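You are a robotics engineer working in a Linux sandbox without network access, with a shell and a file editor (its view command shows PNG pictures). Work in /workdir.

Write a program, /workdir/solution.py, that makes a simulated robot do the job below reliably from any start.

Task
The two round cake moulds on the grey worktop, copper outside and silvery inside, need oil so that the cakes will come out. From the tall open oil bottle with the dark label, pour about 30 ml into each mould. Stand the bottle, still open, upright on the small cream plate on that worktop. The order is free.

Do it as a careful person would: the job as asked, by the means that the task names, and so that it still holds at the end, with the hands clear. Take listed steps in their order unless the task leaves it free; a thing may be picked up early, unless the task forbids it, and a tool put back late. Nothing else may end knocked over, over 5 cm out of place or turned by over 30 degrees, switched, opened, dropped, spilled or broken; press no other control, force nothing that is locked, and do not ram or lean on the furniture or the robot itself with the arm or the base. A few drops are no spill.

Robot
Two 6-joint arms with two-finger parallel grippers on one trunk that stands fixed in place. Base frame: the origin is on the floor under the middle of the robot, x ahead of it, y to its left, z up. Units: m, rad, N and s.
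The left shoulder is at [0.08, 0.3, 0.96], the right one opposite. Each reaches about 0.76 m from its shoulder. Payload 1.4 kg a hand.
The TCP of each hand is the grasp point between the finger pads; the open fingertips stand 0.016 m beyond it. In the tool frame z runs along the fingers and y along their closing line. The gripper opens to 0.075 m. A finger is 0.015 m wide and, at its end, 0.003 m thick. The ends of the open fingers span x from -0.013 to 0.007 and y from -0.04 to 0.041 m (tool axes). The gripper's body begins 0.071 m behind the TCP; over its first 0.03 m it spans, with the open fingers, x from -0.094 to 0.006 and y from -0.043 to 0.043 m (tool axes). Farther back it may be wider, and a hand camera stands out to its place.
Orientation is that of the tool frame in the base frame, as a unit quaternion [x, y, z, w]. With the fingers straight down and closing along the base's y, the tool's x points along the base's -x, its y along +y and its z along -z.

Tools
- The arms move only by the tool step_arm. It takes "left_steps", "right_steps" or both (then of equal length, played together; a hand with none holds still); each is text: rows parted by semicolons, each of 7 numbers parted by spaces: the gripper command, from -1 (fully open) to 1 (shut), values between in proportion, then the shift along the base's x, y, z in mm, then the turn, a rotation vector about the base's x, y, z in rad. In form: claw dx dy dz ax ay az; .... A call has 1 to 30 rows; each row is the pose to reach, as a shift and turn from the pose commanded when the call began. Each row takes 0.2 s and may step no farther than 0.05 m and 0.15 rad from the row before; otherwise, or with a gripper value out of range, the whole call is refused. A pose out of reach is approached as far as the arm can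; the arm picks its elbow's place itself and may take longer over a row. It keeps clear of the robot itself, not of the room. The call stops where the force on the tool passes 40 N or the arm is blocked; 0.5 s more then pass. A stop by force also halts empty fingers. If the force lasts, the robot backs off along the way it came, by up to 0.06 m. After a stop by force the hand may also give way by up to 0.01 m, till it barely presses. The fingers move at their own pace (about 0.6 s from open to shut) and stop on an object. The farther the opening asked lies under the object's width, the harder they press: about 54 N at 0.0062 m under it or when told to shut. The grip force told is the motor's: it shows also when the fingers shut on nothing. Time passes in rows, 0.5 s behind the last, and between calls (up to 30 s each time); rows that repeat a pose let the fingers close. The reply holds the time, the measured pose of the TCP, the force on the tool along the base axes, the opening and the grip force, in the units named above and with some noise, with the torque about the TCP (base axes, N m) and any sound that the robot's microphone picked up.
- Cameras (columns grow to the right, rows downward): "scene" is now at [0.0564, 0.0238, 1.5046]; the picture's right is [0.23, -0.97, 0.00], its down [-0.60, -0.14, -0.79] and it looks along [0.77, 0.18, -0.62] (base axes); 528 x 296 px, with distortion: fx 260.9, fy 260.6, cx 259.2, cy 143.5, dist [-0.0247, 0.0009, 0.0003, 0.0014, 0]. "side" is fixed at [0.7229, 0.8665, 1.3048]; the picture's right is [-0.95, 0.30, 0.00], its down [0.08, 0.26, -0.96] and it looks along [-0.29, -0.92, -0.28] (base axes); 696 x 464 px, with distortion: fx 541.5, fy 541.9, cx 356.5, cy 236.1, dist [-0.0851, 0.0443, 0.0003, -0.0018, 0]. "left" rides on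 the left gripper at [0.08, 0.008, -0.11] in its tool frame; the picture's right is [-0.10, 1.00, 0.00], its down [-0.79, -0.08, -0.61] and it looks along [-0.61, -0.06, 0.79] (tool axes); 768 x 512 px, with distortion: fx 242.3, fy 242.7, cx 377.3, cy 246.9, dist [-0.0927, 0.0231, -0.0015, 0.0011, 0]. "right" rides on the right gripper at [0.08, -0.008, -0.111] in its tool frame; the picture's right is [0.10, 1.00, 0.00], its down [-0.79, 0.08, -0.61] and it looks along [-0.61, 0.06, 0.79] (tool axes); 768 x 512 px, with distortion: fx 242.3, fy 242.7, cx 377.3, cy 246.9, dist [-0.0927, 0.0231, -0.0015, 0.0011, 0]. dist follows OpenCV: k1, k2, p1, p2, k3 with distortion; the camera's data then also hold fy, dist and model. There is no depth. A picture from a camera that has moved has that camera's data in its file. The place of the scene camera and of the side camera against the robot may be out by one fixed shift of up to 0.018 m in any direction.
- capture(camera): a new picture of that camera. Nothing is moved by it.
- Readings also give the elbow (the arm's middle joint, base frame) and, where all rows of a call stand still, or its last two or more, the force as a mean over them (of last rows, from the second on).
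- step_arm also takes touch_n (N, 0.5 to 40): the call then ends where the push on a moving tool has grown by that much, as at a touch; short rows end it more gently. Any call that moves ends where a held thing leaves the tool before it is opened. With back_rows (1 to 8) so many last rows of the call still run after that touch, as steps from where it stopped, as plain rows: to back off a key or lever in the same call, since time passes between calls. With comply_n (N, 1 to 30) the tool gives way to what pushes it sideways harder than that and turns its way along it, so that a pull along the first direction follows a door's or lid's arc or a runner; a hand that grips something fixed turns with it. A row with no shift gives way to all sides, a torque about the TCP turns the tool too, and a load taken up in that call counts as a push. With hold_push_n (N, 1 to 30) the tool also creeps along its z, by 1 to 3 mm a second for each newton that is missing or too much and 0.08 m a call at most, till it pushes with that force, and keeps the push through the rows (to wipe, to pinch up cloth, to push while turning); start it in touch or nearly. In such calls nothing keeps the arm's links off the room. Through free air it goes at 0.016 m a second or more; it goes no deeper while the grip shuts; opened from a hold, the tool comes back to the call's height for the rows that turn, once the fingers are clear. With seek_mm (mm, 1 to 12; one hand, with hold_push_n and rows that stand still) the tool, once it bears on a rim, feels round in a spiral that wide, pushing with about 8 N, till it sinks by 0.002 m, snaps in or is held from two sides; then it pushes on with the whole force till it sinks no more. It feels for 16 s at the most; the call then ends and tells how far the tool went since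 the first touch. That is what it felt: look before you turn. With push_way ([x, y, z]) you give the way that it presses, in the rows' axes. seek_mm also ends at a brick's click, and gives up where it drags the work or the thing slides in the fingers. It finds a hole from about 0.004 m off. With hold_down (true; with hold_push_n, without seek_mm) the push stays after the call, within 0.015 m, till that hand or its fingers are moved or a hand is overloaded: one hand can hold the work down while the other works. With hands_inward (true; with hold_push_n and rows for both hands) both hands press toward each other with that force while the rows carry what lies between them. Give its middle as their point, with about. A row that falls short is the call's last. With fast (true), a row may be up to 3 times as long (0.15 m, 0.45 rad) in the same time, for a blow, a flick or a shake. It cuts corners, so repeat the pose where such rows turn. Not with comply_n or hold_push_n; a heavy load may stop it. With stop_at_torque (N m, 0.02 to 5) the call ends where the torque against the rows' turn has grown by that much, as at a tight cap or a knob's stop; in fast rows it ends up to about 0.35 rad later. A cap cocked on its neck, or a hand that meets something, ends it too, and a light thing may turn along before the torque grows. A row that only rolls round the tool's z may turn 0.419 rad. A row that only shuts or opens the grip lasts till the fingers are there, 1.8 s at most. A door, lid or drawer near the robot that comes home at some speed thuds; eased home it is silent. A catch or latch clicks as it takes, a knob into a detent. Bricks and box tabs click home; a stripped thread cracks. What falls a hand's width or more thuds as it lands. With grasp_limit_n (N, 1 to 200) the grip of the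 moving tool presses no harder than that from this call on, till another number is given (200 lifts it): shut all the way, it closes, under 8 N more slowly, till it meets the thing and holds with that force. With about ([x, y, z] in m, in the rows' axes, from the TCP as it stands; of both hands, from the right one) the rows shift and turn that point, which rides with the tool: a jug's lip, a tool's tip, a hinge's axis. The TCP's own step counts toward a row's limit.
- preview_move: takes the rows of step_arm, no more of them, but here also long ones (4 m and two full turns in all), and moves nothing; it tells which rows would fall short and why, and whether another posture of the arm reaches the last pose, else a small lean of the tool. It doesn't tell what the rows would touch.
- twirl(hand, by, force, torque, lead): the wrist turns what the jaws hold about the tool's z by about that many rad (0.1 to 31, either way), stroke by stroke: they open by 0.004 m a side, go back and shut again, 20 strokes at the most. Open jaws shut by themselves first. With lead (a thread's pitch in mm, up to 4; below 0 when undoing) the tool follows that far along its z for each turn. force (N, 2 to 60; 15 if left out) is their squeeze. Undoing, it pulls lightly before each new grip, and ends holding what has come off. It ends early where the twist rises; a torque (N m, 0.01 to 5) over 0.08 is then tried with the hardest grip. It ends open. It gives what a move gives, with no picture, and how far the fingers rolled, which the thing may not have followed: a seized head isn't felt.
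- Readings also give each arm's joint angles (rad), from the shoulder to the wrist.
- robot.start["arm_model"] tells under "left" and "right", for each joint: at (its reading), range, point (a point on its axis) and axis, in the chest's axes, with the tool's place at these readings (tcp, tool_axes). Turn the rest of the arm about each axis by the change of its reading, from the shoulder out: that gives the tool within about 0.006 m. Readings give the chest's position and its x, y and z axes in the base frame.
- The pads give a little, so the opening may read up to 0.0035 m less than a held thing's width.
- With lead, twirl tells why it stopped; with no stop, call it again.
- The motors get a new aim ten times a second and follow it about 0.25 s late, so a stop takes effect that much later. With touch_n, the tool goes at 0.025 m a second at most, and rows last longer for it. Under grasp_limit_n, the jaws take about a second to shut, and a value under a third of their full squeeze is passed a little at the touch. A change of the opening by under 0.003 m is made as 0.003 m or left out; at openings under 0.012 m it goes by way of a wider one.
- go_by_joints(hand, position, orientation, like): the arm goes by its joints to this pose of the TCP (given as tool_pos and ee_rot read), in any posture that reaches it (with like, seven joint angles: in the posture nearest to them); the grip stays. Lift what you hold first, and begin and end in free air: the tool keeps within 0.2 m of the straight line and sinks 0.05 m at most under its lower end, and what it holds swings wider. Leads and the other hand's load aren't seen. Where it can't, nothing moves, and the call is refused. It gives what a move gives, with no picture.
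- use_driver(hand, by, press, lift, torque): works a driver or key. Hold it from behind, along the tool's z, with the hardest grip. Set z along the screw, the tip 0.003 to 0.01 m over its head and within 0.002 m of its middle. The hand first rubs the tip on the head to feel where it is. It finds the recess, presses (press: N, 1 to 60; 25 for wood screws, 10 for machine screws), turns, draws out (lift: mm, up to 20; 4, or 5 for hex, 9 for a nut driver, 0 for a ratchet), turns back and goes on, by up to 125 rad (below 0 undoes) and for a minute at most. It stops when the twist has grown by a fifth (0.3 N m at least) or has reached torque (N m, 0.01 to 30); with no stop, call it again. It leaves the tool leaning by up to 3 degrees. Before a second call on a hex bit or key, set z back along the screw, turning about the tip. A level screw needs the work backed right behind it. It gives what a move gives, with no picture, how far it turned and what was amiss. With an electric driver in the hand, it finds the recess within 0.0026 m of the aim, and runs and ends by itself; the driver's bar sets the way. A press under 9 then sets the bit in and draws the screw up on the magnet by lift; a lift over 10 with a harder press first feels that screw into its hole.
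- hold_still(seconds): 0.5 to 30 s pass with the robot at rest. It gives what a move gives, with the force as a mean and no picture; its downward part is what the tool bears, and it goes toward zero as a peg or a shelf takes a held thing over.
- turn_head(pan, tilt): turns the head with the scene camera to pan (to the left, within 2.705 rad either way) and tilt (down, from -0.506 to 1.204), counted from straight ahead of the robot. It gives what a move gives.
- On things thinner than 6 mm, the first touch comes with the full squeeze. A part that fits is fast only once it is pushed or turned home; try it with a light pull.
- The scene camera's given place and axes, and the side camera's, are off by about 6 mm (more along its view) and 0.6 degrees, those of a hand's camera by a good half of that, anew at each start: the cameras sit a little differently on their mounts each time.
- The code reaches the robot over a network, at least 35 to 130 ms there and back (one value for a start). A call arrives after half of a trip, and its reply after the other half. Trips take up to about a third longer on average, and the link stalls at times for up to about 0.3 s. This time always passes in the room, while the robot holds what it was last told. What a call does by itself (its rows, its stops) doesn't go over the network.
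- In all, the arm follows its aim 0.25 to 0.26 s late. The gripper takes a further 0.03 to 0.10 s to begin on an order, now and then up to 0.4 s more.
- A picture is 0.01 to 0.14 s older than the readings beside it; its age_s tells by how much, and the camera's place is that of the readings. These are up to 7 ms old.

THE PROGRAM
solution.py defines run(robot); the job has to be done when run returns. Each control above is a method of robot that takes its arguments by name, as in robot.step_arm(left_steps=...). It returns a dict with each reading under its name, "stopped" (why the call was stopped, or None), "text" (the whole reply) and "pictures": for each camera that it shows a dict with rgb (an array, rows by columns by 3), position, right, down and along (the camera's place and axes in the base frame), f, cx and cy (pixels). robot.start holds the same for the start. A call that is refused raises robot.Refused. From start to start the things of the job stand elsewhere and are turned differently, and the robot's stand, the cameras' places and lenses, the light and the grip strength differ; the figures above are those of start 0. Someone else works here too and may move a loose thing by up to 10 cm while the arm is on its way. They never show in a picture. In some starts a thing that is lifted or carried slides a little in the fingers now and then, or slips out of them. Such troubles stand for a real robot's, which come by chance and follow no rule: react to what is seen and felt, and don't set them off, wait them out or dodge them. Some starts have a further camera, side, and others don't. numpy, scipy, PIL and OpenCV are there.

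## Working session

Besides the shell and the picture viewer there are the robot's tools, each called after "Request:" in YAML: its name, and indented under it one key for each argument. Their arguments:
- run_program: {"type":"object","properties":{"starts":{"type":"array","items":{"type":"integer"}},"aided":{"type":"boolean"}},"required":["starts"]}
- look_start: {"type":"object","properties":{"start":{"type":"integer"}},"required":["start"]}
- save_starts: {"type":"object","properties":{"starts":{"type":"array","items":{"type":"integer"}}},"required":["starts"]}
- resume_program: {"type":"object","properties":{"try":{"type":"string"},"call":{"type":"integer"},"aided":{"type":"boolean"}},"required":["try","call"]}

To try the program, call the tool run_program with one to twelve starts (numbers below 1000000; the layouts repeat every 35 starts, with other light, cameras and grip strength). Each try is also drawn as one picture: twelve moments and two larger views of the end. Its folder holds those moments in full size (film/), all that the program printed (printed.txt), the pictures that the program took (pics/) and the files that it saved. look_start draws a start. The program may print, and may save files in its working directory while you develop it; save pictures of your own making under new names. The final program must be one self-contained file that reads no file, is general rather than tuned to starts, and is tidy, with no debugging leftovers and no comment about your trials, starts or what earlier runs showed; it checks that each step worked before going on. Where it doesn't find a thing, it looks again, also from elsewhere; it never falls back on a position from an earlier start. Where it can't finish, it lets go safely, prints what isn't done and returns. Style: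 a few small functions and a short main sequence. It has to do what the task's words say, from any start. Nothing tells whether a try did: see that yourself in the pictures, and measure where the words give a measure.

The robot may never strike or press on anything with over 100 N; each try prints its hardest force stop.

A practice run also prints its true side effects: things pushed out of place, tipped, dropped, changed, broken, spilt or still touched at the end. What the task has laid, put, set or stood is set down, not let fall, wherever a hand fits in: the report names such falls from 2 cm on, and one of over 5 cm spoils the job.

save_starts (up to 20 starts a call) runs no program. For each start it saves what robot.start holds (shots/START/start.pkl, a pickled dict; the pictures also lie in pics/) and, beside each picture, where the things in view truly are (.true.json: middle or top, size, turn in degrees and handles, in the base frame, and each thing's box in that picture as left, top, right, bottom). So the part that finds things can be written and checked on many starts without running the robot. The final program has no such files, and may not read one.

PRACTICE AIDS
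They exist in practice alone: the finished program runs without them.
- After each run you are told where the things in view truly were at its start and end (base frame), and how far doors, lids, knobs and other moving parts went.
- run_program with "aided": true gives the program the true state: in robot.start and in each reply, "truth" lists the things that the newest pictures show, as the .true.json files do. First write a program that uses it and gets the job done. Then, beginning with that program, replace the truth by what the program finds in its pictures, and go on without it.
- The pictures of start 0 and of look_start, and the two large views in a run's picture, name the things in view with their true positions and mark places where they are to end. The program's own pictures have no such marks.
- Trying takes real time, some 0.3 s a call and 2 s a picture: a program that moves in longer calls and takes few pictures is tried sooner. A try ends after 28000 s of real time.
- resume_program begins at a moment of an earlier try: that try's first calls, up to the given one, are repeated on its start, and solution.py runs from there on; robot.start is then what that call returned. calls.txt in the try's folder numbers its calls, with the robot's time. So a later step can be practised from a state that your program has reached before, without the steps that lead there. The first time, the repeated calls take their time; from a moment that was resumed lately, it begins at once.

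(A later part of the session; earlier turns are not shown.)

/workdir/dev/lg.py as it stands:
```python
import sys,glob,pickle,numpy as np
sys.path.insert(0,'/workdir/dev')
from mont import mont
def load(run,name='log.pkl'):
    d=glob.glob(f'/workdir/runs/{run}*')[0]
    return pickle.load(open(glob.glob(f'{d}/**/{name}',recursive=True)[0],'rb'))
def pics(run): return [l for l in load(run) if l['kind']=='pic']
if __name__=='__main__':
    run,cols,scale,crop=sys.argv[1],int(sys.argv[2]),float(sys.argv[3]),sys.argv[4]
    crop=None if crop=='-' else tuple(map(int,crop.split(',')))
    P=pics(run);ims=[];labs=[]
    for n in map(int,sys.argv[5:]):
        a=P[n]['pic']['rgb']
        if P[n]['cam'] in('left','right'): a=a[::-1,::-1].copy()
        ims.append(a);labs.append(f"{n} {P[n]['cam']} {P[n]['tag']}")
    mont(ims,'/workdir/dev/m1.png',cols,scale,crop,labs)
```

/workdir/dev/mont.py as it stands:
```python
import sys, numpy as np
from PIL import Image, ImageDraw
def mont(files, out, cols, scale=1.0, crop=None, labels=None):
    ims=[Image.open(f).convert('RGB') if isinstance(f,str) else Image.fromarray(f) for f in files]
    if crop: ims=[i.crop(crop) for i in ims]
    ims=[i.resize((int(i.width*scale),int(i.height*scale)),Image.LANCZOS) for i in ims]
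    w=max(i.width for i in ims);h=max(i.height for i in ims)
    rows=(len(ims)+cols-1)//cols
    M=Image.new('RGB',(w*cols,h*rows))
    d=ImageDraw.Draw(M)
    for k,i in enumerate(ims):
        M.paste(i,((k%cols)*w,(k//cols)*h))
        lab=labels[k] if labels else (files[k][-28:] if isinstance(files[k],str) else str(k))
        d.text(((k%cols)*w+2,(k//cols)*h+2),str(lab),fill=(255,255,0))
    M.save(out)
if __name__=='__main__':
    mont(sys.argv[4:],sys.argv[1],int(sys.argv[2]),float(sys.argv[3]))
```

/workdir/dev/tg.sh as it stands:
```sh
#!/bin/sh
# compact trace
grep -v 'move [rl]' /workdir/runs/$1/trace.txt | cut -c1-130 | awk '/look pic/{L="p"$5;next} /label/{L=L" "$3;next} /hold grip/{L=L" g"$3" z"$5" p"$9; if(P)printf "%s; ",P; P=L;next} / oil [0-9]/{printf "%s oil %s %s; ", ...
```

Request:
run_program:
  starts: [11,32,29]
  aided: true

```text
start 11: the program ran to its end; ended at 552 s after 251 calls; force stops 0; side effects: none; picture: runs/017_start11/film.png
truly, at the start (base frame, m): oil bottle middle [0.769, -0.092, 1.059], turned 2.0 degrees; copper cake mould middle [0.69, 0.23, 0.931], turned -90.0 degrees; copper cake mould middle [0.67, 0.05, 0.931], turned -90.0 degrees; dessert plate middle [0.621, -0.202, 0.901], turned 176.0 degrees; lid middle [0.6, -0.07, 0.898], turned -90.0 degrees; hob four zone key middle [0.604, 0.59, 0.896], slid to -0.0 (shut 0.0, open 0.002); oven temperature dial middle [0.579, 0.6, 0.764], turned to 0.0 degrees (shut 0.0, open 260.0); cutlery drawer middle [0.756, 0.242, 0.753], slid to 0.0 (shut 0.0, open 0.359); hob three zone key middle [0.604, 0.63, 0.896], slid to -0.0 (shut 0.0, open 0.002); utensil drawer middle [0.756, -0.161, 0.753], slid to 0.0 (shut 0.0, open 0.359); hob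 two zone key middle [0.604, 0.67, 0.896], slid to -0.0 (shut 0.0, open 0.002)
truly, at the end (base frame, m): oil bottle middle [0.618, -0.209, 1.064], turned -4.0 degrees; copper cake mould middle [0.69, 0.23, 0.931], turned -90.0 degrees; copper cake mould middle [0.67, 0.05, 0.931], turned -90.0 degrees; dessert plate middle [0.621, -0.202, 0.901], turned 176.0 degrees; hob four zone key middle [0.604, 0.59, 0.896], slid to -0.0 (shut 0.0, open 0.002); hob three zone key middle [0.604, 0.63, 0.896], slid to -0.0 (shut 0.0, open 0.002); oven temperature dial middle [0.579, 0.6, 0.764], turned to 0.0 degrees (shut 0.0, open 260.0); hob two zone key middle [0.604, 0.67, 0.896], slid to -0.0 (shut 0.0, open 0.002)
truly, parts that move: hob four zone key slides from 0 (shut) to 2 (open) mm: -0 at the start, -0 to -0 on the way, -0 at the end; oven temperature dial turns from 0 (shut) to 260 (open) degrees: 0 at the start, 0 to 0 on the way, 0 at the end; cutlery drawer slides from 0 (shut) to 359 (open) mm: 0 at the start, 0 to 0 on the way, 0 at the end; hob three zone key slides from 0 (shut) to 2 (open) mm: -0 at the start, -0 to -0 on the way, -0 at the end; utensil drawer slides from 0 (shut) to 359 (open) mm: 0 at the start, 0 to 0 on the way, 0 at the end; hob two zone key slides from 0 (shut) to 2 (open) mm: -0 at the start, -0 to -0 on the way, -0 at the end; lamp button slides from 0 (shut) to 4 (open) mm: -0 at the start, -0 to -0 on the way, -0 at the end
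Trouble: the plate wasn't found.
Trouble: the plate wasn't found.
Trouble: the plate wasn't found.
Trouble: the plate wasn't found.
Trouble: the plate wasn't found.
Done. The moulds got 30.9 and 29.3 ml.

start 32: the program ran to its end; ended at 637 s after 248 calls; force stops 0; side effects: none; picture: runs/017_start32/film.png
truly, at the start (base frame, m): oil bottle middle [0.703, 0.009, 1.059], turned -43.0 degrees; copper cake mould middle [0.64, 0.33, 0.931], turned -90.0 degrees; copper cake mould middle [0.62, 0.15, 0.931], turned -90.0 degrees; dessert plate middle [0.588, -0.173, 0.901], turned 149.0 degrees; lid middle [0.55, 0.03, 0.898], turned -90.0 degrees; cutlery drawer middle [0.706, 0.342, 0.753], slid to 0.0 (shut 0.0, open 0.359); utensil drawer middle [0.706, -0.061, 0.753], slid to 0.0 (shut 0.0, open 0.359); lamp button middle [0.815, 0.325, 0.908], slid to -0.0 (shut 0.0, open 0.004); tea towel middle [0.746, -0.257, 1.126], its own corners [[0.709, -0.303, 0.891], [0.651, -0.303, 0.951], [0.743, -0.253, 1.495], [0.711, -0.191, 1.111]], 8% lying open; oven temperature dial middle [0.529, 0.7, 0.764], turned to 0.0 degrees (shut 0.0, open 260.0)
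truly, at the end (base frame, m): oil bottle middle [0.583, -0.176, 1.064], turned -37.0 degrees; copper cake mould middle [0.64, 0.33, 0.931], turned -90.0 degrees; copper cake mould middle [0.62, 0.15, 0.931], turned -90.0 degrees; dessert plate middle [0.588, -0.173, 0.901], turned 149.0 degrees; oven temperature dial middle [0.529, 0.7, 0.764], turned to 0.0 degrees (shut 0.0, open 260.0); tea towel middle [0.746, -0.257, 1.126], its own corners [[0.709, -0.303, 0.891], [0.651, -0.303, 0.951], [0.743, -0.253, 1.495], [0.711, -0.191, 1.111]], 8% lying open
truly, parts that move: cutlery drawer slides from 0 (shut) to 359 (open) mm: 0 at the start, 0 to 0 on the way, 0 at the end; utensil drawer slides from 0 (shut) to 359 (open) mm: 0 at the start, 0 to 0 on the way, 0 at the end; lamp button slides from 0 (shut) to 4 (open) mm: -0 at the start, -0 to -0 on the way, -0 at the end; oven temperature dial turns from 0 (shut) to 260 (open) degrees: 0 at the start, 0 to 0 on the way, 0 at the end
Trouble: the right arm was stopped: stopped in row 17 (right hand): the held thing left the tool; the commanded pose is now the measured one.
Trouble: a mould is out of reach.
Trouble: a mould is out of reach.
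Trouble: a mould is out of reach.
Trouble: the bottle has slid in the fingers.
Trouble: the bottle isn't where it was.
Trouble: the right arm was stopped: stopped in row 16 (right hand): the held thing left the tool; the commanded pose is now the measured one.
Trouble: a mould is out of reach.
Trouble: a mould is out of reach.
Trouble: the bottle has slid in the fingers.
Trouble: the bottle isn't where it was.
Not done: a mould has only 0 ml; the bottle isn't on the plate.

start 29: the program ran to its end; ended at 180 s after 102 calls; force stops 0; side effects: none; picture: runs/017_start29/film.png
truly, at the start (base frame, m): oil bottle middle [0.71, -0.204, 1.059], turned 104.0 degrees; copper cake mould middle [0.59, 0.18, 0.931], turned -90.0 degrees; copper cake mould middle [0.57, 0.0, 0.931], turned -90.0 degrees; dessert plate middle [0.554, -0.325, 0.901], turned -8.0 degrees; lid middle [0.5, -0.12, 0.898], turned -90.0 degrees; hob four zone key middle [0.504, 0.54, 0.896], slid to -0.0 (shut 0.0, open 0.002); oven temperature dial middle [0.479, 0.55, 0.764], turned to 0.0 degrees (shut 0.0, open 260.0); utensil drawer middle [0.656, -0.211, 0.753], slid to 0.0 (shut 0.0, open 0.359); hob three zone key middle [0.504, 0.58, 0.896], slid to -0.0 (shut 0.0, open 0.002); cutlery drawer middle [0.656, 0.192, 0.753], slid to 0.0 (shut 0.0, open 0.359); hob two zone key middle [0.504, 0.62, 0.896], slid to -0.0 (shut 0.0, open 0.002); lamp button middle [0.765, 0.175, 0.908], slid to -0.0 (shut 0.0, open 0.004); tea towel middle [0.696, -0.407, 1.126], its own corners [[0.659, -0.453, 0.891], [0.601, -0.453, 0.951], [0.693, -0.403, 1.495], [0.661, -0.341, 1.111]], 8% lying open; kitchen roll middle [0.75, -0.065, 1.002], turned -90.0 degrees; battery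 table lamp middle [0.809, 0.175, 1.036], turned -90.0 degrees
truly, at the end (base frame, m): oil bottle middle [0.556, -0.332, 1.064], turned 98.0 degrees; copper cake mould middle [0.59, 0.18, 0.931], turned -90.0 degrees; copper cake mould middle [0.57, 0.0, 0.931], turned -90.0 degrees; dessert plate middle [0.554, -0.325, 0.901], turned -8.0 degrees; hob four zone key middle [0.504, 0.54, 0.896], slid to -0.0 (shut 0.0, open 0.002); hob three zone key middle [0.504, 0.58, 0.896], slid to -0.0 (shut 0.0, open 0.002); hob two zone key middle [0.504, 0.62, 0.896], slid to -0.0 (shut 0.0, open 0.002); oven temperature dial middle [0.479, 0.55, 0.764], turned to 0.0 degrees (shut 0.0, open 260.0); tea towel middle [0.696, -0.407, 1.126], its own corners [[0.659, -0.453, 0.891], [0.601, -0.453, 0.951], [0.693, -0.403, 1.495], [0.661, -0.341, 1.111]], 8% lying open; lid middle [0.5, -0.12, 0.898], turned -90.0 degrees
truly, parts that move: hob four zone key slides from 0 (shut) to 2 (open) mm: -0 at the start, -0 to -0 on the way, -0 at the end; oven temperature dial turns from 0 (shut) to 260 (open) degrees: 0 at the start, 0 to 0 on the way, 0 at the end; utensil drawer slides from 0 (shut) to 359 (open) mm: 0 at the start, 0 to 0 on the way, 0 at the end; hob three zone key slides from 0 (shut) to 2 (open) mm: -0 at the start, -0 to -0 on the way, -0 at the end; cutlery drawer slides from 0 (shut) to 359 (open) mm: 0 at the start, 0 to 0 on the way, 0 at the end; hob two zone key slides from 0 (shut) to 2 (open) mm: -0 at the start, -0 to -0 on the way, -0 at the end; lamp button slides from 0 (shut) to 4 (open) mm: -0 at the start, -0 to -0 on the way, -0 at the end
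Done. The moulds got 31.4 and 32.6 ml.
```

```bash
cd /workdir; sh dev/tg.sh 017_start32 | tail -n +8 | head -95 | grep -v '== let_go\|== recover\|== set_down'; sh dev/tg.sh 017_start11 | grep 'plate' | head -12
```

```text
 23.6 standing e [-7. 1.7] z 0.8941 phi 0 sc 1.00
 31.8 standing e [-5.2 2.2] z 0.8961 phi 0 sc 1.00
 42.0 standing e [-9.9 1.2] z 0.8939 phi 0 sc 0.73
 56.8 TROUBLE the right arm was stopped: stopped in row 17 (right hand): the held thing left the tool; the commanded pose is now 
 62.8 == pick_up
 65.7 standing e [-7.1 2.5] z 0.8938 phi 0 sc 1.05
 73.6 standing e [-8.6 1.3] z 0.8930 phi 0 sc 0.82
 81.4 standing e [-9.2 2.7] z 0.8936 phi 0 sc 0.72
p11 -0.0685 ggrip zz ppitch; p12 -0.0692 ggrip zz ppitch oil 153.5 16/06; p13 -0.0689 ggrip zz ppitch oil 152.2 15/08; 107.7 LEFT 152.8
p14 -0.0691 ggrip zz ppitch; m e[1. 5.3] 0.82; 116.3 c47 DASH aim 94.73 late 0.00 lag 31 6.5
p16 -0.0691 ggrip zz ppitch oil 146.1 20/05; p17 -0.0690 ggrip zz ppitch oil 145.1 28/06; 122.2 LEFT 145.6
p18 -0.0689 ggrip zz ppitch; m e[4. 7.3] 0.81; 131.0 c57 DASH aim 96.73 late 0.92 lag 32 6.8
p20 -0.0691 ggrip zz ppitch oil 118.9 22/04; p21 -0.0691 ggrip zz ppitch oil 119.2 24/06; 137.2 LEFT 119.0
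p22 -0.0691 ggrip zz ppitch oil 117.0 18/03; 141.1 TROUBLE a mould is out of reach
 141.1 == stand_on_plate
 146.0 s 23 plate 0.586 -0.172 e[-2. 1.3] 0.94
 163.1 standing e [-10.1 0.9] z 0.8963 phi 40 sc 0.55
 172.6 s 27 plate 0.585 -0.171 e[-3. 2.3] 0.55
 172.6 == pick_up
 175.9 standing e [-9.4 -0.2] z 0.8983 phi 40 sc 0.69
 184.1 standing e [-8.4 0.8] z 0.8975 phi 40 sc 0.62
 191.9 standing e [-8.2 1.3] z 0.8967 phi 290 sc 0.46
p31 -0.0694 ggrip zz ppitch; p32 -0.0763 ggrip zz ppitch oil 116.8 15/04; 213.4 TROUBLE a mould is out of reach
 213.4 == stand_on_plate
 218.1 s 33 plate 0.586 -0.172 e[-2. 1.3] 0.94
 235.7 standing e [-8.7 0.4] z 0.8963 phi 40 sc 0.61
 244.9 s 37 plate 0.586 -0.170 e[-2. 3.3] 0.52
 244.9 == pick_up
 248.3 standing e [-6.6 -0.5] z 0.8990 phi 0 sc 0.64
 256.5 standing e [-7.9 0.5] z 0.8968 phi 40 sc 0.50
 264.5 standing e [-8.3 1.7] z 0.8967 phi 290 sc 0.47
p41 -0.0698 ggrip zz ppitch; p42 -0.0694 ggrip zz ppitch oil 116.3 20/04; 286.0 TROUBLE a mould is out of reach
 286.0 == stand_on_plate
 291.2 s 43 plate 0.586 -0.172 e[-2. 1.3] 0.94
 308.7 standing e [-9.7 1. ] z 0.8970 phi 40 sc 0.62
 318.0 s 47 plate 0.587 -0.175 e[-1. -1.7] 0.52
 318.0 == pick_up
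 321.1 standing e [-8.5 1.2] z 0.8983 phi 0 sc 0.68
 329.4 standing e [-12.9 0. ] z 0.8947 phi 40 sc 0.49
 337.5 standing e [-8.2 1.4] z 0.8967 phi 295 sc 0.50
 354.7 TROUBLE the bottle has slid in the fingers
 354.7 == stand_on_plate
 357.8 s 52 plate 0.586 -0.172 e[-2. 1.3] 0.94
 374.3 standing e [37.7 9.4] z 0.9075 phi 265 sc 0.11
 374.3 TROUBLE the bottle isn't where it was
 385.2 == pick_up
 387.9 s 56 bottle 0.598 -0.178 e[ 3. -2.] 0.38
 392.4 standing e [-7.5 0.5] z 0.8990 phi 0 sc 0.73
 401.1 standing e [-8. 0.8] z 0.8968 phi 40 sc 0.54
 408.6 standing e [-7.9 2. ] z 0.8967 phi 295 sc 0.49
 423.6 TROUBLE the right arm was stopped: stopped in row 16 (right hand): the held thing left the tool; the commanded pose is now 
 429.6 == pick_up
 433.5 standing e [-4. 0.9] z 0.9008 phi 0 sc 0.73
 441.4 standing e [-11.8 0.3] z 0.8958 phi 40 sc 0.50
 449.3 standing e [-8.6 2.5] z 0.8964 phi 40 sc 0.47
p63 -0.0696 ggrip zz ppitch; p64 -0.0775 ggrip zz ppitch oil 120.0 17/03; 470.5 TROUBLE a mould is out of reach
 470.5 == stand_on_plate
 475.1 s 65 plate 0.586 -0.172 e[-2. 1.3] 0.94
 492.5 standing e [-8. 0.2] z 0.8956 phi 40 sc 0.65
 501.8 s 69 plate 0.586 -0.175 e[-2. -1.7] 0.55
 501.8 == pick_up
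 504.9 standing e [-7.4 -0.1] z 0.8969 phi 0 sc 0.75
 513.2 standing e [-7.9 0.3] z 0.8968 phi 40 sc 0.54
 521.3 standing e [-8.4 1.8] z 0.8960 phi 40 sc 0.45
p73 -0.0720 ggrip zz ppitch; 537.9 TROUBLE a mould is out of reach
 537.9 == stand_on_plate
 541.5 s 74 plate 0.576 -0.172 e[-12. 1.3] 0.94
 558.7 standing e [-9.8 0.7] z 0.8963 phi 40 sc 0.60
 567.8 s 78 plate 0.576 -0.173 e[-12. 0.3] 0.51
 567.8 == pick_up
 571.0 standing e [-9.1 -0. ] z 0.8990 phi 40 sc 0.65
 13.3 s 2 plate 0.616 -0.208 e[-5. -6.] 0.72
m e[ 2. -6.] 0.84 0.691 0.228 e[ 1. -2.] 0.74; 20.1 s 4 plate 0.636 -0.196 e[15. 6.] 0.85
 139.9 == stand_on_plate
 144.1 s 29 plate 0.627 -0.201 e[6. 1.3] 0.71
 171.2 s 33 plate 0.627 -0.195 e[6. 7.3] 0.39
 172.8 s 34 plate 0.627 -0.199 e[6. 3.3] 0.39
 174.6 s 35 plate 0.625 -0.199 e[4. 3.3] 0.36
 174.6 TROUBLE the plate wasn't found
p39 -0.0699 ggrip zz ppitch; 217.7 == stand_on_plate
 221.9 s 40 plate 0.625 -0.201 e[4. 1.3] 0.69
 250.4 s 44 plate 0.629 -0.201 e[8. 1.3] 0.33
 252.0 s 45 plate 0.624 -0.200 e[3. 2.3] 0.35
```

```bash
cd /workdir; sed -i 's|L=L" "$3;next} /hold grip/{L=L" g"$3" z"$5" p"$9;|L=L" "$4;next} /hold grip/{L=L" g"$4" z"$6" p"$10;|' dev/tg.sh; awk '$1>=338 && $1<=376' runs/017_start32/trace.txt | cut -c1-170 | sed 's/  */ /g'; awk '$1>=50 && $1<=63' runs/017_start32/trace.txt | cut -c1-170| sed 's/  */ /g'; for s in 11 29; do grep 'LEFT\|DASH' runs/017_start$s/trace.txt | awk '/LEFT/{printf "%s ",$3} /DASH/{printf "(%s l%s) ",$5,$7}'; echo; done;  python dev/lg.py 017_start32 3 0.65 - 51 53 54 55
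```

```text
 344.9 c138 move r 0 0.535 -0.182 1.019 err [ 0.9 -0.9 0.6] [ 0.2 -0.1 0. ] dq [-0.2 0.1 -0.1 -0.1 -0.3 0.1] lag 10 1.4 op 74.6
 347.2 c139 move r 0 0.588 -0.174 1.019 err [-1.9 0.8 -1.9] [-0.1 0.4 0.1] dq [ 0.2 -0.2 0.3 0.3 0.1 -0. ] lag 8 1.0 op 74.6
 354.7 c141 move r 1 0.497 -0.186 1.130 err [-0. 2. 2.4] [-0.1 -0.5 0. ] dq [ 0.4 0. -0.1 -0.3 0.4 -0.2] lag 41 8.1 op 59.7
 354.7 c142 look pic 51 bias [ 1.8 -1.2 -1.5] ([0.497, -0.187, 1.094], 8, [0.92, 1.267])
 354.7 label -0.0839 0.12/0.05
 354.7 TROUBLE the bottle has slid in the fingers
 354.7 == recover
 354.7 == stand_on_plate
 357.8 c143 move r 1 0.521 -0.293 1.204 err [ 0.3 -0.4 -2.5] [-0.2 0.2 -0. ] dq [-0. 0.1 0.3 -0.1 -0. -0.2] lag 46 8.7 op 59.7
 357.8 search pic 52 plate_score 0.586 -0.172 e[-2. 1.3] 0.94
 357.8 == set_down
 361.0 c145 move r 1 0.590 -0.169 1.132 err [-0.3 1. -0.3] [ 0.2 -0.1 0.1] dq [ 0.1 -0. 0.2 -0.3 0. 0.1] lag 50 8.8 op 59.7
 361.0 c146 look pic 53 bias [ 2. -1.4 -1.4] ([0.594, -0.169, 1.094], 2, [0.924, 1.264])
 362.7 c147 move r 1 0.590 -0.169 1.117 err [ 0.5 0.6 -3.8] [-0. 0.5 0. ] dq [0. 0.3 0. 0.2 0. 0.1] lag 54 9.3 op 59.7
 364.2 c148 move r 1 0.590 -0.169 1.100 err [-0.3 0.5 1.5] [-0.1 -0.5 0.1] dq [ 0. -0.1 0.2 -0.6 -0.1 -0.2] lag 51 8.7 op 59.7
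 365.8 c149 move r 1 0.590 -0.169 1.088 err [ 1. 0.4 12.1] [ 0.7 -2. 0.1] dq [-0.1 -0.4 -0.4 -1.3 -0.2 0.2] lag 40 7.1 op 59.7
 368.2 c150 move r 0 0.590 -0.169 1.100 err [ 1.2 -0.7 -1.3] [ 0.1 0.1 -0.5] dq [ 0. 0.3 -0.2 -0. 0.5 0.2] lag 7 1.2 op 59.7
 368.2 c151 look pic 54 bias [ 1.6 -1.2 -1.5] ([0.597, -0.174, 1.064], 1, [0.895, 1.234])
 368.2 == let_go
 374.3 c153 move r 0 0.444 -0.192 1.116 err [-2.4 -1.4 -2.1] [-0.3 0.1 -0.2] dq [ 0.1 -0.6 0.7 -0. 0.3 -0.3] lag 6 1.0 op 74.6
 374.3 c154 look pic 55 bias [ 1.4 -1.4 -1.7] ([0.595, -0.176, 1.064], 0, [0.895, 1.233])
 374.3 standing e [37.7 9.4] z 0.9075 phi 265 sc 0.11
 374.3 TROUBLE the bottle isn't where it was
 374.3 == recover
 374.3 == let_go
 50.9 c20 move r 0 0.696 0.011 1.016 err [ 0.2 1. -0. ] [ 0.1 -0. 0.4] dq [-0. 0.1 -0.1 -0.1 -0.4 -0. ] lag 14 1.5 op 74.9
 56.8 TROUBLE the right arm was stopped: stopped in row 17 (right hand): the held thing left the tool; the commanded pose is now the measured one
 56.8 == recover
 56.8 == let_go
 62.8 c24 move r 0 0.538 -0.036 1.206 err [ 0.1 0. -3.5] [-0.2 0.4 -0.1] dq [0. 0.1 0.3 0. 0.2 0. ] lag 9 1.1 op 74.6
 62.8 == pick_up
155.6 (94.56 l0.00) 144.9 (96.22 l0.37) 124.7 125.4 (96.23 l-0.15) 112.2 (97.38 l-0.18) 96.0 
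163.5 (94.08 l0.00) 152.3 (95.69 l0.29) 132.1 132.1 (95.74 l-0.23) 122.3 (97.49 l0.29) 105.9 (96.40 l0.39) 99.5 
```

View /workdir/dev/m1.png

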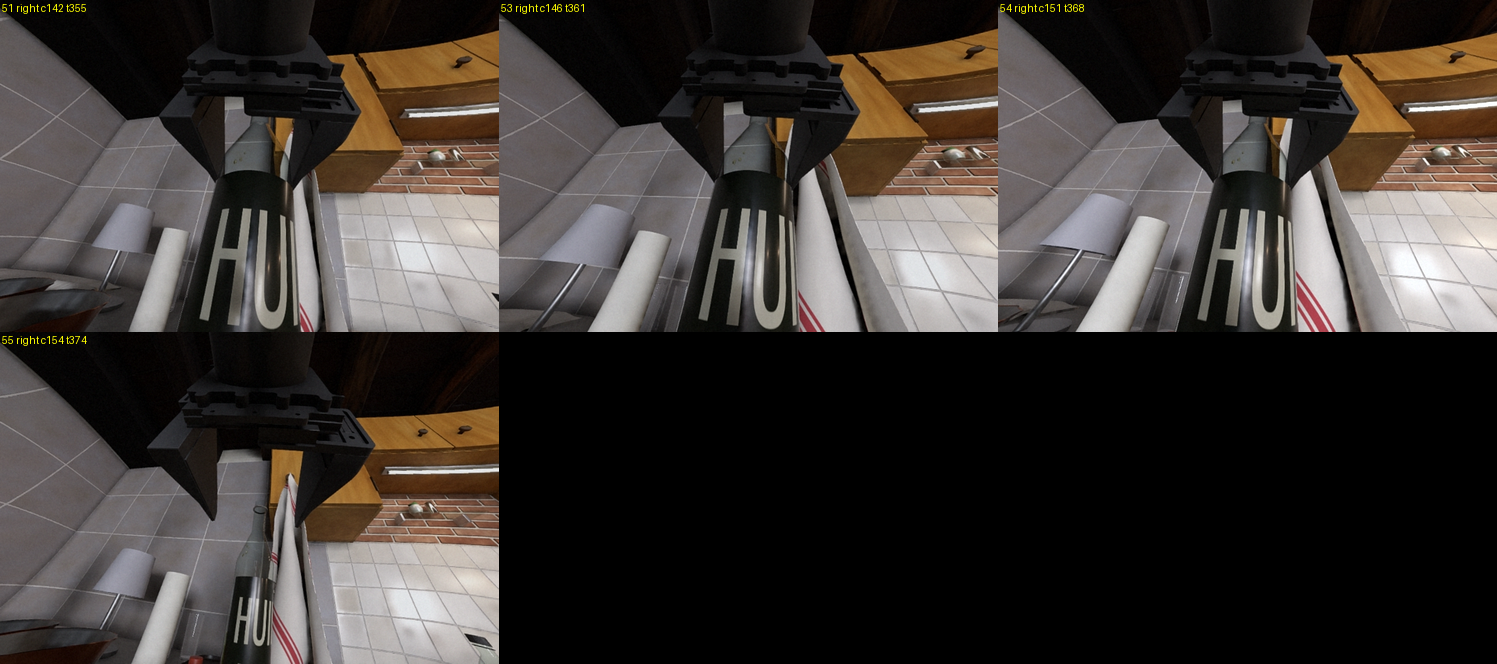

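```bash
cd /workdir && cat dev/mk.sh && wc -l dev/p/* && cat dev/p/a_head.py dev/p/b_vision.py
```

```text
#!/bin/sh
cd /workdir/dev/p
cat a_head.py b_vision.py c_arm.py d_job.py > ../final.py
if [ "$1" = final ]; then cp ../final.py /workdir/solution.py; else cat ../final.py z_dev.py $1 > /workdir/solution.py; fi
cd /tmp && python -c "import ast;ast.parse(open('/workdir/solution.py').read())"
   62 dev/p/a_head.py
  278 dev/p/b_vision.py
  172 dev/p/c_arm.py
  317 dev/p/d_job.py
   12 dev/p/e1.py
   63 dev/p/z_dev.py
  904 total
"""Pours 30 ml of oil into each of two cake moulds, then stands the bottle on the plate.

The right hand takes the bottle from the side and pours by rolling its wrist, a dash at a time.
After each dash the hand's camera reads the oil level against the edge of the bottle's label.
Lengths are in m, angles in rad and volumes in ml. A pose is a pair (position, rotation).
"""
from itertools import product

import cv2
import numpy as np
from scipy.ndimage import maximum_filter1d
from scipy.spatial.transform import Rotation as Rot

UP = np.array([0.0, 0.0, 1.0])
DOSE = 30.0
WORKTOP = 0.89
MOULD_HEIGHT = 0.082
PLATE_FLOOR = 0.005

# The bottle: outline as (height, radius), the label's edges and half of the angle that it covers.
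PROFILE = np.array([[0, 0.028], [0.005, 0.031], [0.21, 0.031], [0.225, 0.0295], [0.24, 0.025],
                    [0.255, 0.018], [0.27, 0.0125], [0.338, 0.012]])
HEIGHT, RADIUS, BORE, WEIGHT = 0.338, 0.031, 0.029, 5.6
LABEL_LOW, LABEL_HIGH, LABEL_WRAP = 0.053, 0.187, np.radians(100)

# The grip: high and steep enough to keep the hand's camera off the worktop.
GRIP_HEIGHT, GRIP_DEPTH, GRIP_PITCH = 0.122, 0.003, np.radians(7)
MAX_SLIDE = 0.018
CARRY_HEIGHT, POUR_HEIGHT = WORKTOP + 0.24, WORKTOP + 0.19
DASH_ROWS = 6
ATTEMPTS = 10
ML_PER_M = np.pi * BORE ** 2 * 1e6


class Trouble(Exception):
    """A step didn't work out."""


def unit(a):
    return a / np.linalg.norm(a, axis=-1, keepdims=True)


def apart(a, b):
    """The distance between two places as seen from above."""
    return np.linalg.norm((a - b)[:2])


def heading(yaw):
    return np.array([np.cos(yaw), np.sin(yaw), 0.0])


def level(yaw, pitch):
    """Tool rotation with the fingers along yaw, pitched down, and the camera below them."""
    return Rot.from_euler("ZY", [yaw, pitch + np.pi / 2])


def grid(centre, half, step):
    """Points around centre, as far as half (one value for each axis) to either side."""
    spans = [np.arange(-round(h / step), round(h / step) + 1) * step for h in half]
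    return centre + np.stack(np.meshgrid(*spans), -1).reshape(-1, 3)


# ---------------------------------------------------------------- pictures

class View:
    """A picture as white-balanced log colours, with its camera's place, axes and lens."""

    def __init__(self, picture):
        self.rgb = np.asarray(picture["rgb"])
        self.at = np.array(picture["position"], float)
        self.axes = Rot.from_matrix(np.transpose([picture[k] for k in ("right", "down", "along")]))
        self.lens = np.array([[picture["f"], 0, picture["cx"]],
                              [0, picture.get("fy", picture["f"]), picture["cy"]], [0, 0, 1]])
        self.dist = np.array(picture.get("dist", np.zeros(5)), float)
        logs = np.log(self.rgb.astype(np.float32) + 6)
        tint = logs - logs.mean(2, keepdims=True)
        neutral = (self.rgb.min(2) > 45) & (self.rgb.max(2) < 230) & (np.abs(tint).max(2) < 0.15)
        self.colour = logs - (np.median(tint[neutral], axis=0) if neutral.any() else 0)
        self.grey, self.red = self.colour.mean(2), self.colour[..., 0].copy()
        self.warmth = np.clip(self.colour[..., 0] - self.colour[..., 2], 0, None)

    def into(self, p, R):
        """Changes to the frame that has the pose (p, R)."""
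        self.at, self.axes = R.inv().apply(self.at - p), R.inv() * self.axes

    def out_of(self, p, R):
        self.at, self.axes = p + R.apply(self.at), R * self.axes

    def rays(self, pixels):
        pixels = np.asarray(pixels, float).reshape(-1, 1, 2)
        flat = cv2.undistortPointsIter(pixels, self.lens, self.dist, None, None, (3, 40, 1e-4))[:, 0]
        return unit(self.axes.apply(np.c_[flat, np.ones(len(flat))]))

    def sample(self, image, points):
        """The image's values where a table of points appears; NaN outside the picture."""
        local = (points - self.at) @ self.axes.as_matrix()
        x, y = np.moveaxis(local[..., :2] / np.maximum(local[..., 2:], 1e-3), -1, 0)
        k1, k2, p1, p2, k3 = self.dist
        r = np.minimum(x * x + y * y, 9)
        gain = 1 + r * (k1 + r * (k2 + r * k3))
        u = self.lens[0, 0] * (x * gain + 2 * p1 * x * y + p2 * (r + 2 * x * x)) + self.lens[0, 2]
        v = self.lens[1, 1] * (y * gain + 2 * p2 * x * y + p1 * (r + 2 * y * y)) + self.lens[1, 2]
        return cv2.remap(image, u.astype(np.float32), v.astype(np.float32), cv2.INTER_LINEAR,
                         borderValue=(np.nan,) * 3)

    def contrast(self, points, others):
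        """How much the colour differs between pairs of points, from 0 to 1, as a mean of each row."""
        change = np.abs(self.sample(self.colour, points) - self.sample(self.colour, others)).mean(-1)
        return np.nan_to_num(np.tanh(change / 0.2)).mean(1)

    def lighter(self, points, others, scale):
        """How much lighter the points are than the others, from -1 to 1."""
        return np.nan_to_num(np.tanh((self.sample(self.grey, points) - self.sample(self.grey, others)) / scale))


def squaring_turn(view, span, from_hand):
    """The turn of the camera, within span degrees, that lays the room's edges along the base axes."""
    lines = cv2.createLineSegmentDetector().detect(cv2.cvtColor(view.rgb, cv2.COLOR_RGB2GRAY))[0]
    lines = np.zeros((0, 4)) if lines is None else lines[:, 0]
    length = np.linalg.norm(lines[:, :2] - lines[:, 2:], axis=1)
    x, y = (((lines[:, :2] + lines[:, 2:]) / 2 - view.lens[:2, 2]) / view.lens[0, 0]).T
    own = from_hand & (np.abs(x) < np.where(y > -0.2, 0.8, 0.5))
    lines, length = lines[(length > 20) & ~own], length[(length > 20) & ~own]
    if len(lines) < 5:
        return np.zeros(3)
    normals = unit(np.cross(view.rays(lines[:, :2]), view.rays(lines[:, 2:])))
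    turns = np.radians(grid(0, [span] * 3, 1))
    misses = np.abs(normals @ Rot.from_rotvec(turns).as_matrix().transpose(0, 2, 1)).min(2)
    turn = turns[np.argmax(np.exp(-(misses / 0.015) ** 2) @ length)]
    damping = (0.012 / np.radians(span)) ** 2
    for scale in (0.012, 0.008, 0.005, 0.005):
        turned = Rot.from_rotvec(turn).apply(normals)
        along = np.eye(3)[np.abs(turned).argmin(1)]
        miss, slope = (turned * along).sum(1), np.cross(turned, along)
        weighted = slope.T * length / 50 / (1 + (miss / scale) ** 2) ** 2
        turn = turn - np.linalg.solve(weighted @ slope + damping * np.eye(3), weighted @ miss + damping * turn)
    return turn


def mount_error(view):
    """How far the hand's camera sits from its given place, by the open fingers (tool frame)."""
    corners = np.array([[-19, 37.5, -9], [-7, 37.5, 11], [6, 37.5, 16], [6, 39, 16], [6, 43, -8], [6, 52, -35]])
    t = np.r_[np.linspace(0, 1.9, 10), 2.5, np.linspace(3.05, 5, 10)]
    edge = np.stack([np.interp(t, np.arange(6), c / 1000) for c in corners.T], 1)
    out = np.where(t[:, None] < 2, [0, -1, 0], np.where(t[:, None] > 3, [0, 1, 0], [0, 0, 2.5]))
    edge, out = (np.r_[a, a * [1, -1, 1]] for a in (edge, out))
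    best = np.zeros(3)
    for half, step in ((0.012, 0.001), (0.0015, 0.00025)):
        shifts, across = grid(best, [half] * 3, step), out * (0.7 * step + 0.0005)
        best = shifts[view.lighter(edge + across - shifts[:, None], edge - across - shifts[:, None], 1).mean(1).argmax()]
    return best


# ---------------------------------------------------------------- things on the worktop

def ring(view, places, radius, z, arc=(-np.pi, np.pi), count=32):
    """Points on a circle over each place; the arc counts from the side that faces the camera."""
    toward = view.at - places
    angle = np.arctan2(toward[:, 1:2], toward[:, :1]) + arc[0] + (np.arange(count) + 0.5) / count * (arc[1] - arc[0])
    return places[:, None] + np.stack([radius * np.cos(angle), radius * np.sin(angle), np.full_like(angle, z)], -1)


def outline(view, feet, heights, share=1.0, pixels=0.0):
    """Points on both sides of an upright bottle, at a share of its radius and some pixels farther out."""
    away = (feet - view.at) * [1, 1, 0]
    distance = np.linalg.norm(away, axis=1, keepdims=True)
    radius = np.interp(heights, *PROFILE.T)
    radius = radius / np.sqrt(np.maximum(1 - (radius / distance) ** 2, 0.3))
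    middle = feet[:, None] + heights[:, None] * UP
    reach = share * radius + pixels * np.linalg.norm(middle - view.at, axis=-1) / view.lens[0, 0]
    side = reach[..., None] * np.cross(away / distance, UP)[:, None]
    return np.concatenate([middle - side, middle + side], 1)


def outline_score(view, feet, heights, out=0.0):
    return view.contrast(*(outline(view, feet, heights, pixels=out + across) for across in (-1.2, 1.2)))


def bottle_score(view, feet):
    """Amber that begins at the foot, a dark label above it and the bottle's outline."""
    def mean(image, *parts):
        values = view.sample(image, np.concatenate(parts, 1))
        return np.nansum(values, 1) / np.maximum(np.isfinite(values).sum(1), 0.3 * values.shape[1])

    r, g, b = np.moveaxis(view.colour, -1, 0)
    amber = np.clip(np.minimum(g - b, 2 * (r - g) + 0.1) / 0.3, 0, 1) * np.clip((1.6 * (g - b) - (r - g)) / 0.15, 0, 1)
    dark = np.clip((np.percentile(view.grey, 60) - 0.5 - view.grey) / 0.5, 0, 1)
    front = (-1.1, 1.1)
    oil = mean(amber, *(ring(view, feet, RADIUS, z, front, 6) for z in (0.009, 0.015, 0.021)))
    oil -= mean(amber, *(ring(view, feet, RADIUS, z, front, 6) for z in (-0.005, -0.012)))
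    oil -= mean(amber, *(outline(view, feet, np.array([0.01, 0.02, 0.03]), share) for share in (1.3, 1.6)))
    label = mean(dark, *(outline(view, feet, np.linspace(0.06, 0.18, 10), share) for share in (0.2, 0.5, 0.8)))
    edges = outline_score(view, feet, np.linspace(0.01, 0.33, 33))
    return np.sqrt(np.clip(oil, 0, 1) * np.clip(label, 0, 0.5)) * edges


def mould_score(view, places):
    """A copper wall that faces the camera, a sharp rim and a light floor."""
    def mean(*circle):
        return np.nan_to_num(view.sample(copper, ring(view, places, *circle))).mean(1)

    r, g, b = np.moveaxis(view.colour, -1, 0)
    copper = np.clip((r - g - 0.05) / 0.2, 0, 1) * np.clip((1.3 * (r - g) - (g - b)) / 0.1, 0, 1)
    front, back = (-0.93, 0.93), (1.57, 4.71)
    wall = np.mean([mean(0.044 + 0.44 * z, z, front, 7) for z in (0.012, 0.03, 0.05, 0.068)], 0)
    elsewhere = np.maximum(mean(0.06, 0, front, 7), mean(0.062, MOULD_HEIGHT))
    rim = view.contrast(*(ring(view, places, radius, MOULD_HEIGHT) for radius in (0.076, 0.085)))
    floor = view.lighter(*(ring(view, places, radius, 0.003, back, 12) for radius in (0.037, 0.047)), 0.3).mean(1)
    return np.sqrt(np.clip(wall - elsewhere, 0, 0.5)) * (rim + 0.5 * np.clip(floor, 0, 1))


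def plate_score(view, places):
    """A light, even disc of the plate's size."""
    def circle(radius):
        return ring(view, places, radius, 0.021)

    edge = view.lighter(circle(0.085), circle(0.095), 0.25).mean(1)
    inner = np.concatenate([view.sample(view.grey, circle(radius)) for radius in (0.02, 0.04, 0.07)], 1)
    brim = np.median(view.sample(view.grey, circle(0.082)), axis=1, keepdims=True)
    return np.clip(edge, 0, 1) * np.nan_to_num(np.exp(-((inner - brim) / 0.5) ** 2)).mean(1)


def search(view, score, centre, half, count=1):
    """The best places on the worktop around centre, each with its score."""
    coarse = grid(centre, (*half, 0), 0.005)
    scores, found = score(view, coarse), []
    for _ in range(count):
        fine = grid(coarse[scores.argmax()], (0.007, 0.007, 0), 0.001)
        fits = score(view, fine)
        found.append((fine[fits.argmax()], fits.max()))
        scores[np.linalg.norm(coarse - found[-1][0], axis=1) < 0.13] = 0
    return found


# ---------------------------------------------------------------- the bottle from close by

COLUMNS = np.arcsin(np.linspace(-0.88, 0.88, 48))


class Cylinder:
    """The bottle's body in a view. Angles round it count from the side that faces the camera."""

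    def __init__(self, view, foot, axis):
        self.view, self.foot, self.axis = view, foot, axis
        toward = view.at - foot - axis * ((view.at - foot) @ axis)
        self.front, self.distance = unit(toward), np.linalg.norm(toward)
        self.side, self.pixel = np.cross(axis, self.front), self.distance / view.lens[0, 0]
        dx, dy = RADIUS * np.cos(COLUMNS) - self.distance, RADIUS * np.sin(COLUMNS)
        through = (self.distance ** 2 - RADIUS ** 2) / (dx * dx + dy * dy)
        self.behind = np.arctan2(through * dy, self.distance + through * dx)

    def wall(self, angles, heights, radius=RADIUS):
        out = np.cos(angles)[:, None] * self.front + np.sin(angles)[:, None] * self.side
        return self.foot + radius * out + heights[..., None] * self.axis

    def cover(self, facing):
        """Which columns show a label with its middle at facing: on the near wall, then on the far one."""
        near, far = (np.cos(a - np.asarray(facing)[..., None]) > np.cos(LABEL_WRAP) for a in (COLUMNS, self.behind))
        return np.concatenate([near, far & ~near], -1) / len(COLUMNS)

    def band(self, image, heights, pixels=0):
        """The image's values for each height and column: on the near wall, then on the far one."""
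        return self.view.sample(image, self.wall(np.r_[COLUMNS, self.behind], heights[:, None] + pixels * self.pixel))

    def steps(self, heights):
        """For each height and column: how much lighter it is below than above."""
        red = self.view.red
        fine, wide = (np.tanh((self.band(red, heights, -n) - self.band(red, heights, n)) / 0.7) for n in (0.8, 3))
        return np.nan_to_num(0.6 * fine + 0.4 * wide)

    def foot_edge(self, heights):
        """For each height, the sign that the oil begins there."""
        walls = (self.wall(np.linspace(-1, 1, 16), heights[:, None] + rise, BORE) for rise in (0.005, -0.002))
        above, below = (np.tanh(self.view.sample(self.view.warmth, wall) / 0.5) for wall in walls)
        return np.nan_to_num(above - below).mean(1)

    def label_edge(self, facing, heights):
        """For each height, the sign that the label begins there. Below a line of its text it is dark again."""
        (near, far), red = np.split(self.cover(facing), 2), self.view.red
        lasts = np.nan_to_num((self.band(red, heights - 0.008) - self.band(red, heights, 3)) / 0.5, nan=1)
        step = self.steps(heights) * np.clip(lasts, 0.2, 1)
        if near.sum() > 0.5 * far.sum():
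            return step[:, :len(near)] @ near / near.sum()
        clear = np.clip(1.2 - np.nan_to_num(self.band(self.view.warmth, heights, -3)) / 0.5, 0.3, 1)
        return (step * clear)[:, len(near):] @ far / far.sum()

    def oil_edge(self, up, levels):
        """For each level on the axis, the sign that the oil's surface meets the near wall there."""
        amber, angles = np.tanh(self.view.warmth / 0.8), np.linspace(-1.05, 1.05, 90)
        rise = (self.wall(angles, np.zeros(1), BORE) - self.foot) @ up / (self.axis @ up)
        line = self.wall(angles, levels[:, None] - rise, BORE + 0.0007)
        across = unit(up - self.front * (up @ self.front))
        steps = [weight * (self.view.sample(amber, line - gap * across) - self.view.sample(amber, line + gap * across))
                 for gap, weight in ((0.0004, 1), (0.001, 0.5))]
        return np.nan_to_num(steps).sum(0).mean(1)

    def flank(self, sign, heights):
        """The normal of the plane through the camera and one side of the outline."""
        out, step = sign * self.side / np.sqrt(1 - (RADIUS / self.distance) ** 2), self.pixel / 4
        n, slopes = int(0.006 / step), np.arange(-20, 21)
        shifts, lever = np.arange(-n, n + 60), np.linspace(-0.5, 0.5, len(heights))
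        middle = self.foot + heights[:, None] * self.axis
        strip = middle[:, None] + (RADIUS + step * np.arange(-n - 15, n + 75))[:, None] * out
        strip = self.view.sample(self.view.colour, strip)
        edges = np.nan_to_num(np.tanh(np.abs(strip[:, 6:] - strip[:, :-6]).mean(-1) / 0.15))
        columns = shifts + n + 12 + np.rint(np.outer(slopes, lever)).astype(int)[..., None]
        votes = edges[np.arange(len(heights))[:, None], columns].mean(1)
        beyond = maximum_filter1d(votes, 41, axis=1)[:, 30:2 * n + 30]
        votes = cv2.blur(votes, (3, 1))
        votes = votes[:, :2 * n] - 0.5 * votes[:, 9:2 * n + 9] - 0.5 * beyond
        votes -= 20 * step * (np.abs(shifts[:2 * n]) + np.abs(slopes)[:, None])
        i, k = np.unravel_index(votes.argmax(), votes.shape)
        ends = middle[[0, -1]] + (RADIUS + step * (shifts[k] + slopes[i] * lever[[0, -1]]))[:, None] * out
        return unit(np.cross(*(ends - self.view.at)))

    def refitted(self, low, high):
        """The axis that fits the outline between two heights: its point nearest the origin, and its direction."""
        normals = [self.flank(sign, np.linspace(low, high, 60)) for sign in (-1, 1)]
        axis, old = unit(np.cross(*normals)), self.foot - self.view.at
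        axis *= np.sign(axis @ self.axis)
        offsets = [*(RADIUS * np.sign(np.dot(normals, old))), -axis @ self.view.at]
        return self.view.at + np.linalg.solve([*normals, axis], offsets), axis


def fit_standing(view, guess, depths, sides):
    """Fits the bottle at these offsets beyond and beside guess: the best score, foot and label's facing."""
    first, facings, fits = Cylinder(view, guess, UP), np.radians(np.arange(0, 360, 5)), []
    rises, shifts = np.arange(-0.02, 0.022, 0.0007), np.arange(-0.005, 0.005, 0.0004)
    heights = np.r_[np.linspace(0.012, 0.05, 12), np.linspace(0.06, 0.18, 18), np.linspace(0.19, 0.33, 30)]
    for depth, side in product(depths[first.distance + depths > 0.09], sides):
        body = Cylinder(view, guess - depth * first.front + side * first.side, UP)
        steps = 0.6 * body.steps(LABEL_LOW + rises) - 1.4 * body.steps(LABEL_HIGH + rises)
        marks = (steps - 0.5) @ body.cover(facings).T + 0.6 * body.foot_edge(rises)[:, None]
        marks *= np.exp(-(rises[:, None] / 0.03) ** 2)
        i, k = np.unravel_index(marks.argmax(), marks.shape)
        feet = body.foot + rises[i] * UP + shifts[:, None] * body.side
        foot = feet[[outline_score(view, feet, heights).argmax()]]
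        edge, *beyond = (outline_score(view, foot, heights, out)[0] for out in (0, 2.5, 4, 6))
        fits.append((max(marks.max(), 0) * (edge - 0.5 * max(beyond)), foot[0], facings[k]))
    return max(fits, key=lambda fit: fit[0], default=(0, guess, 0))
```

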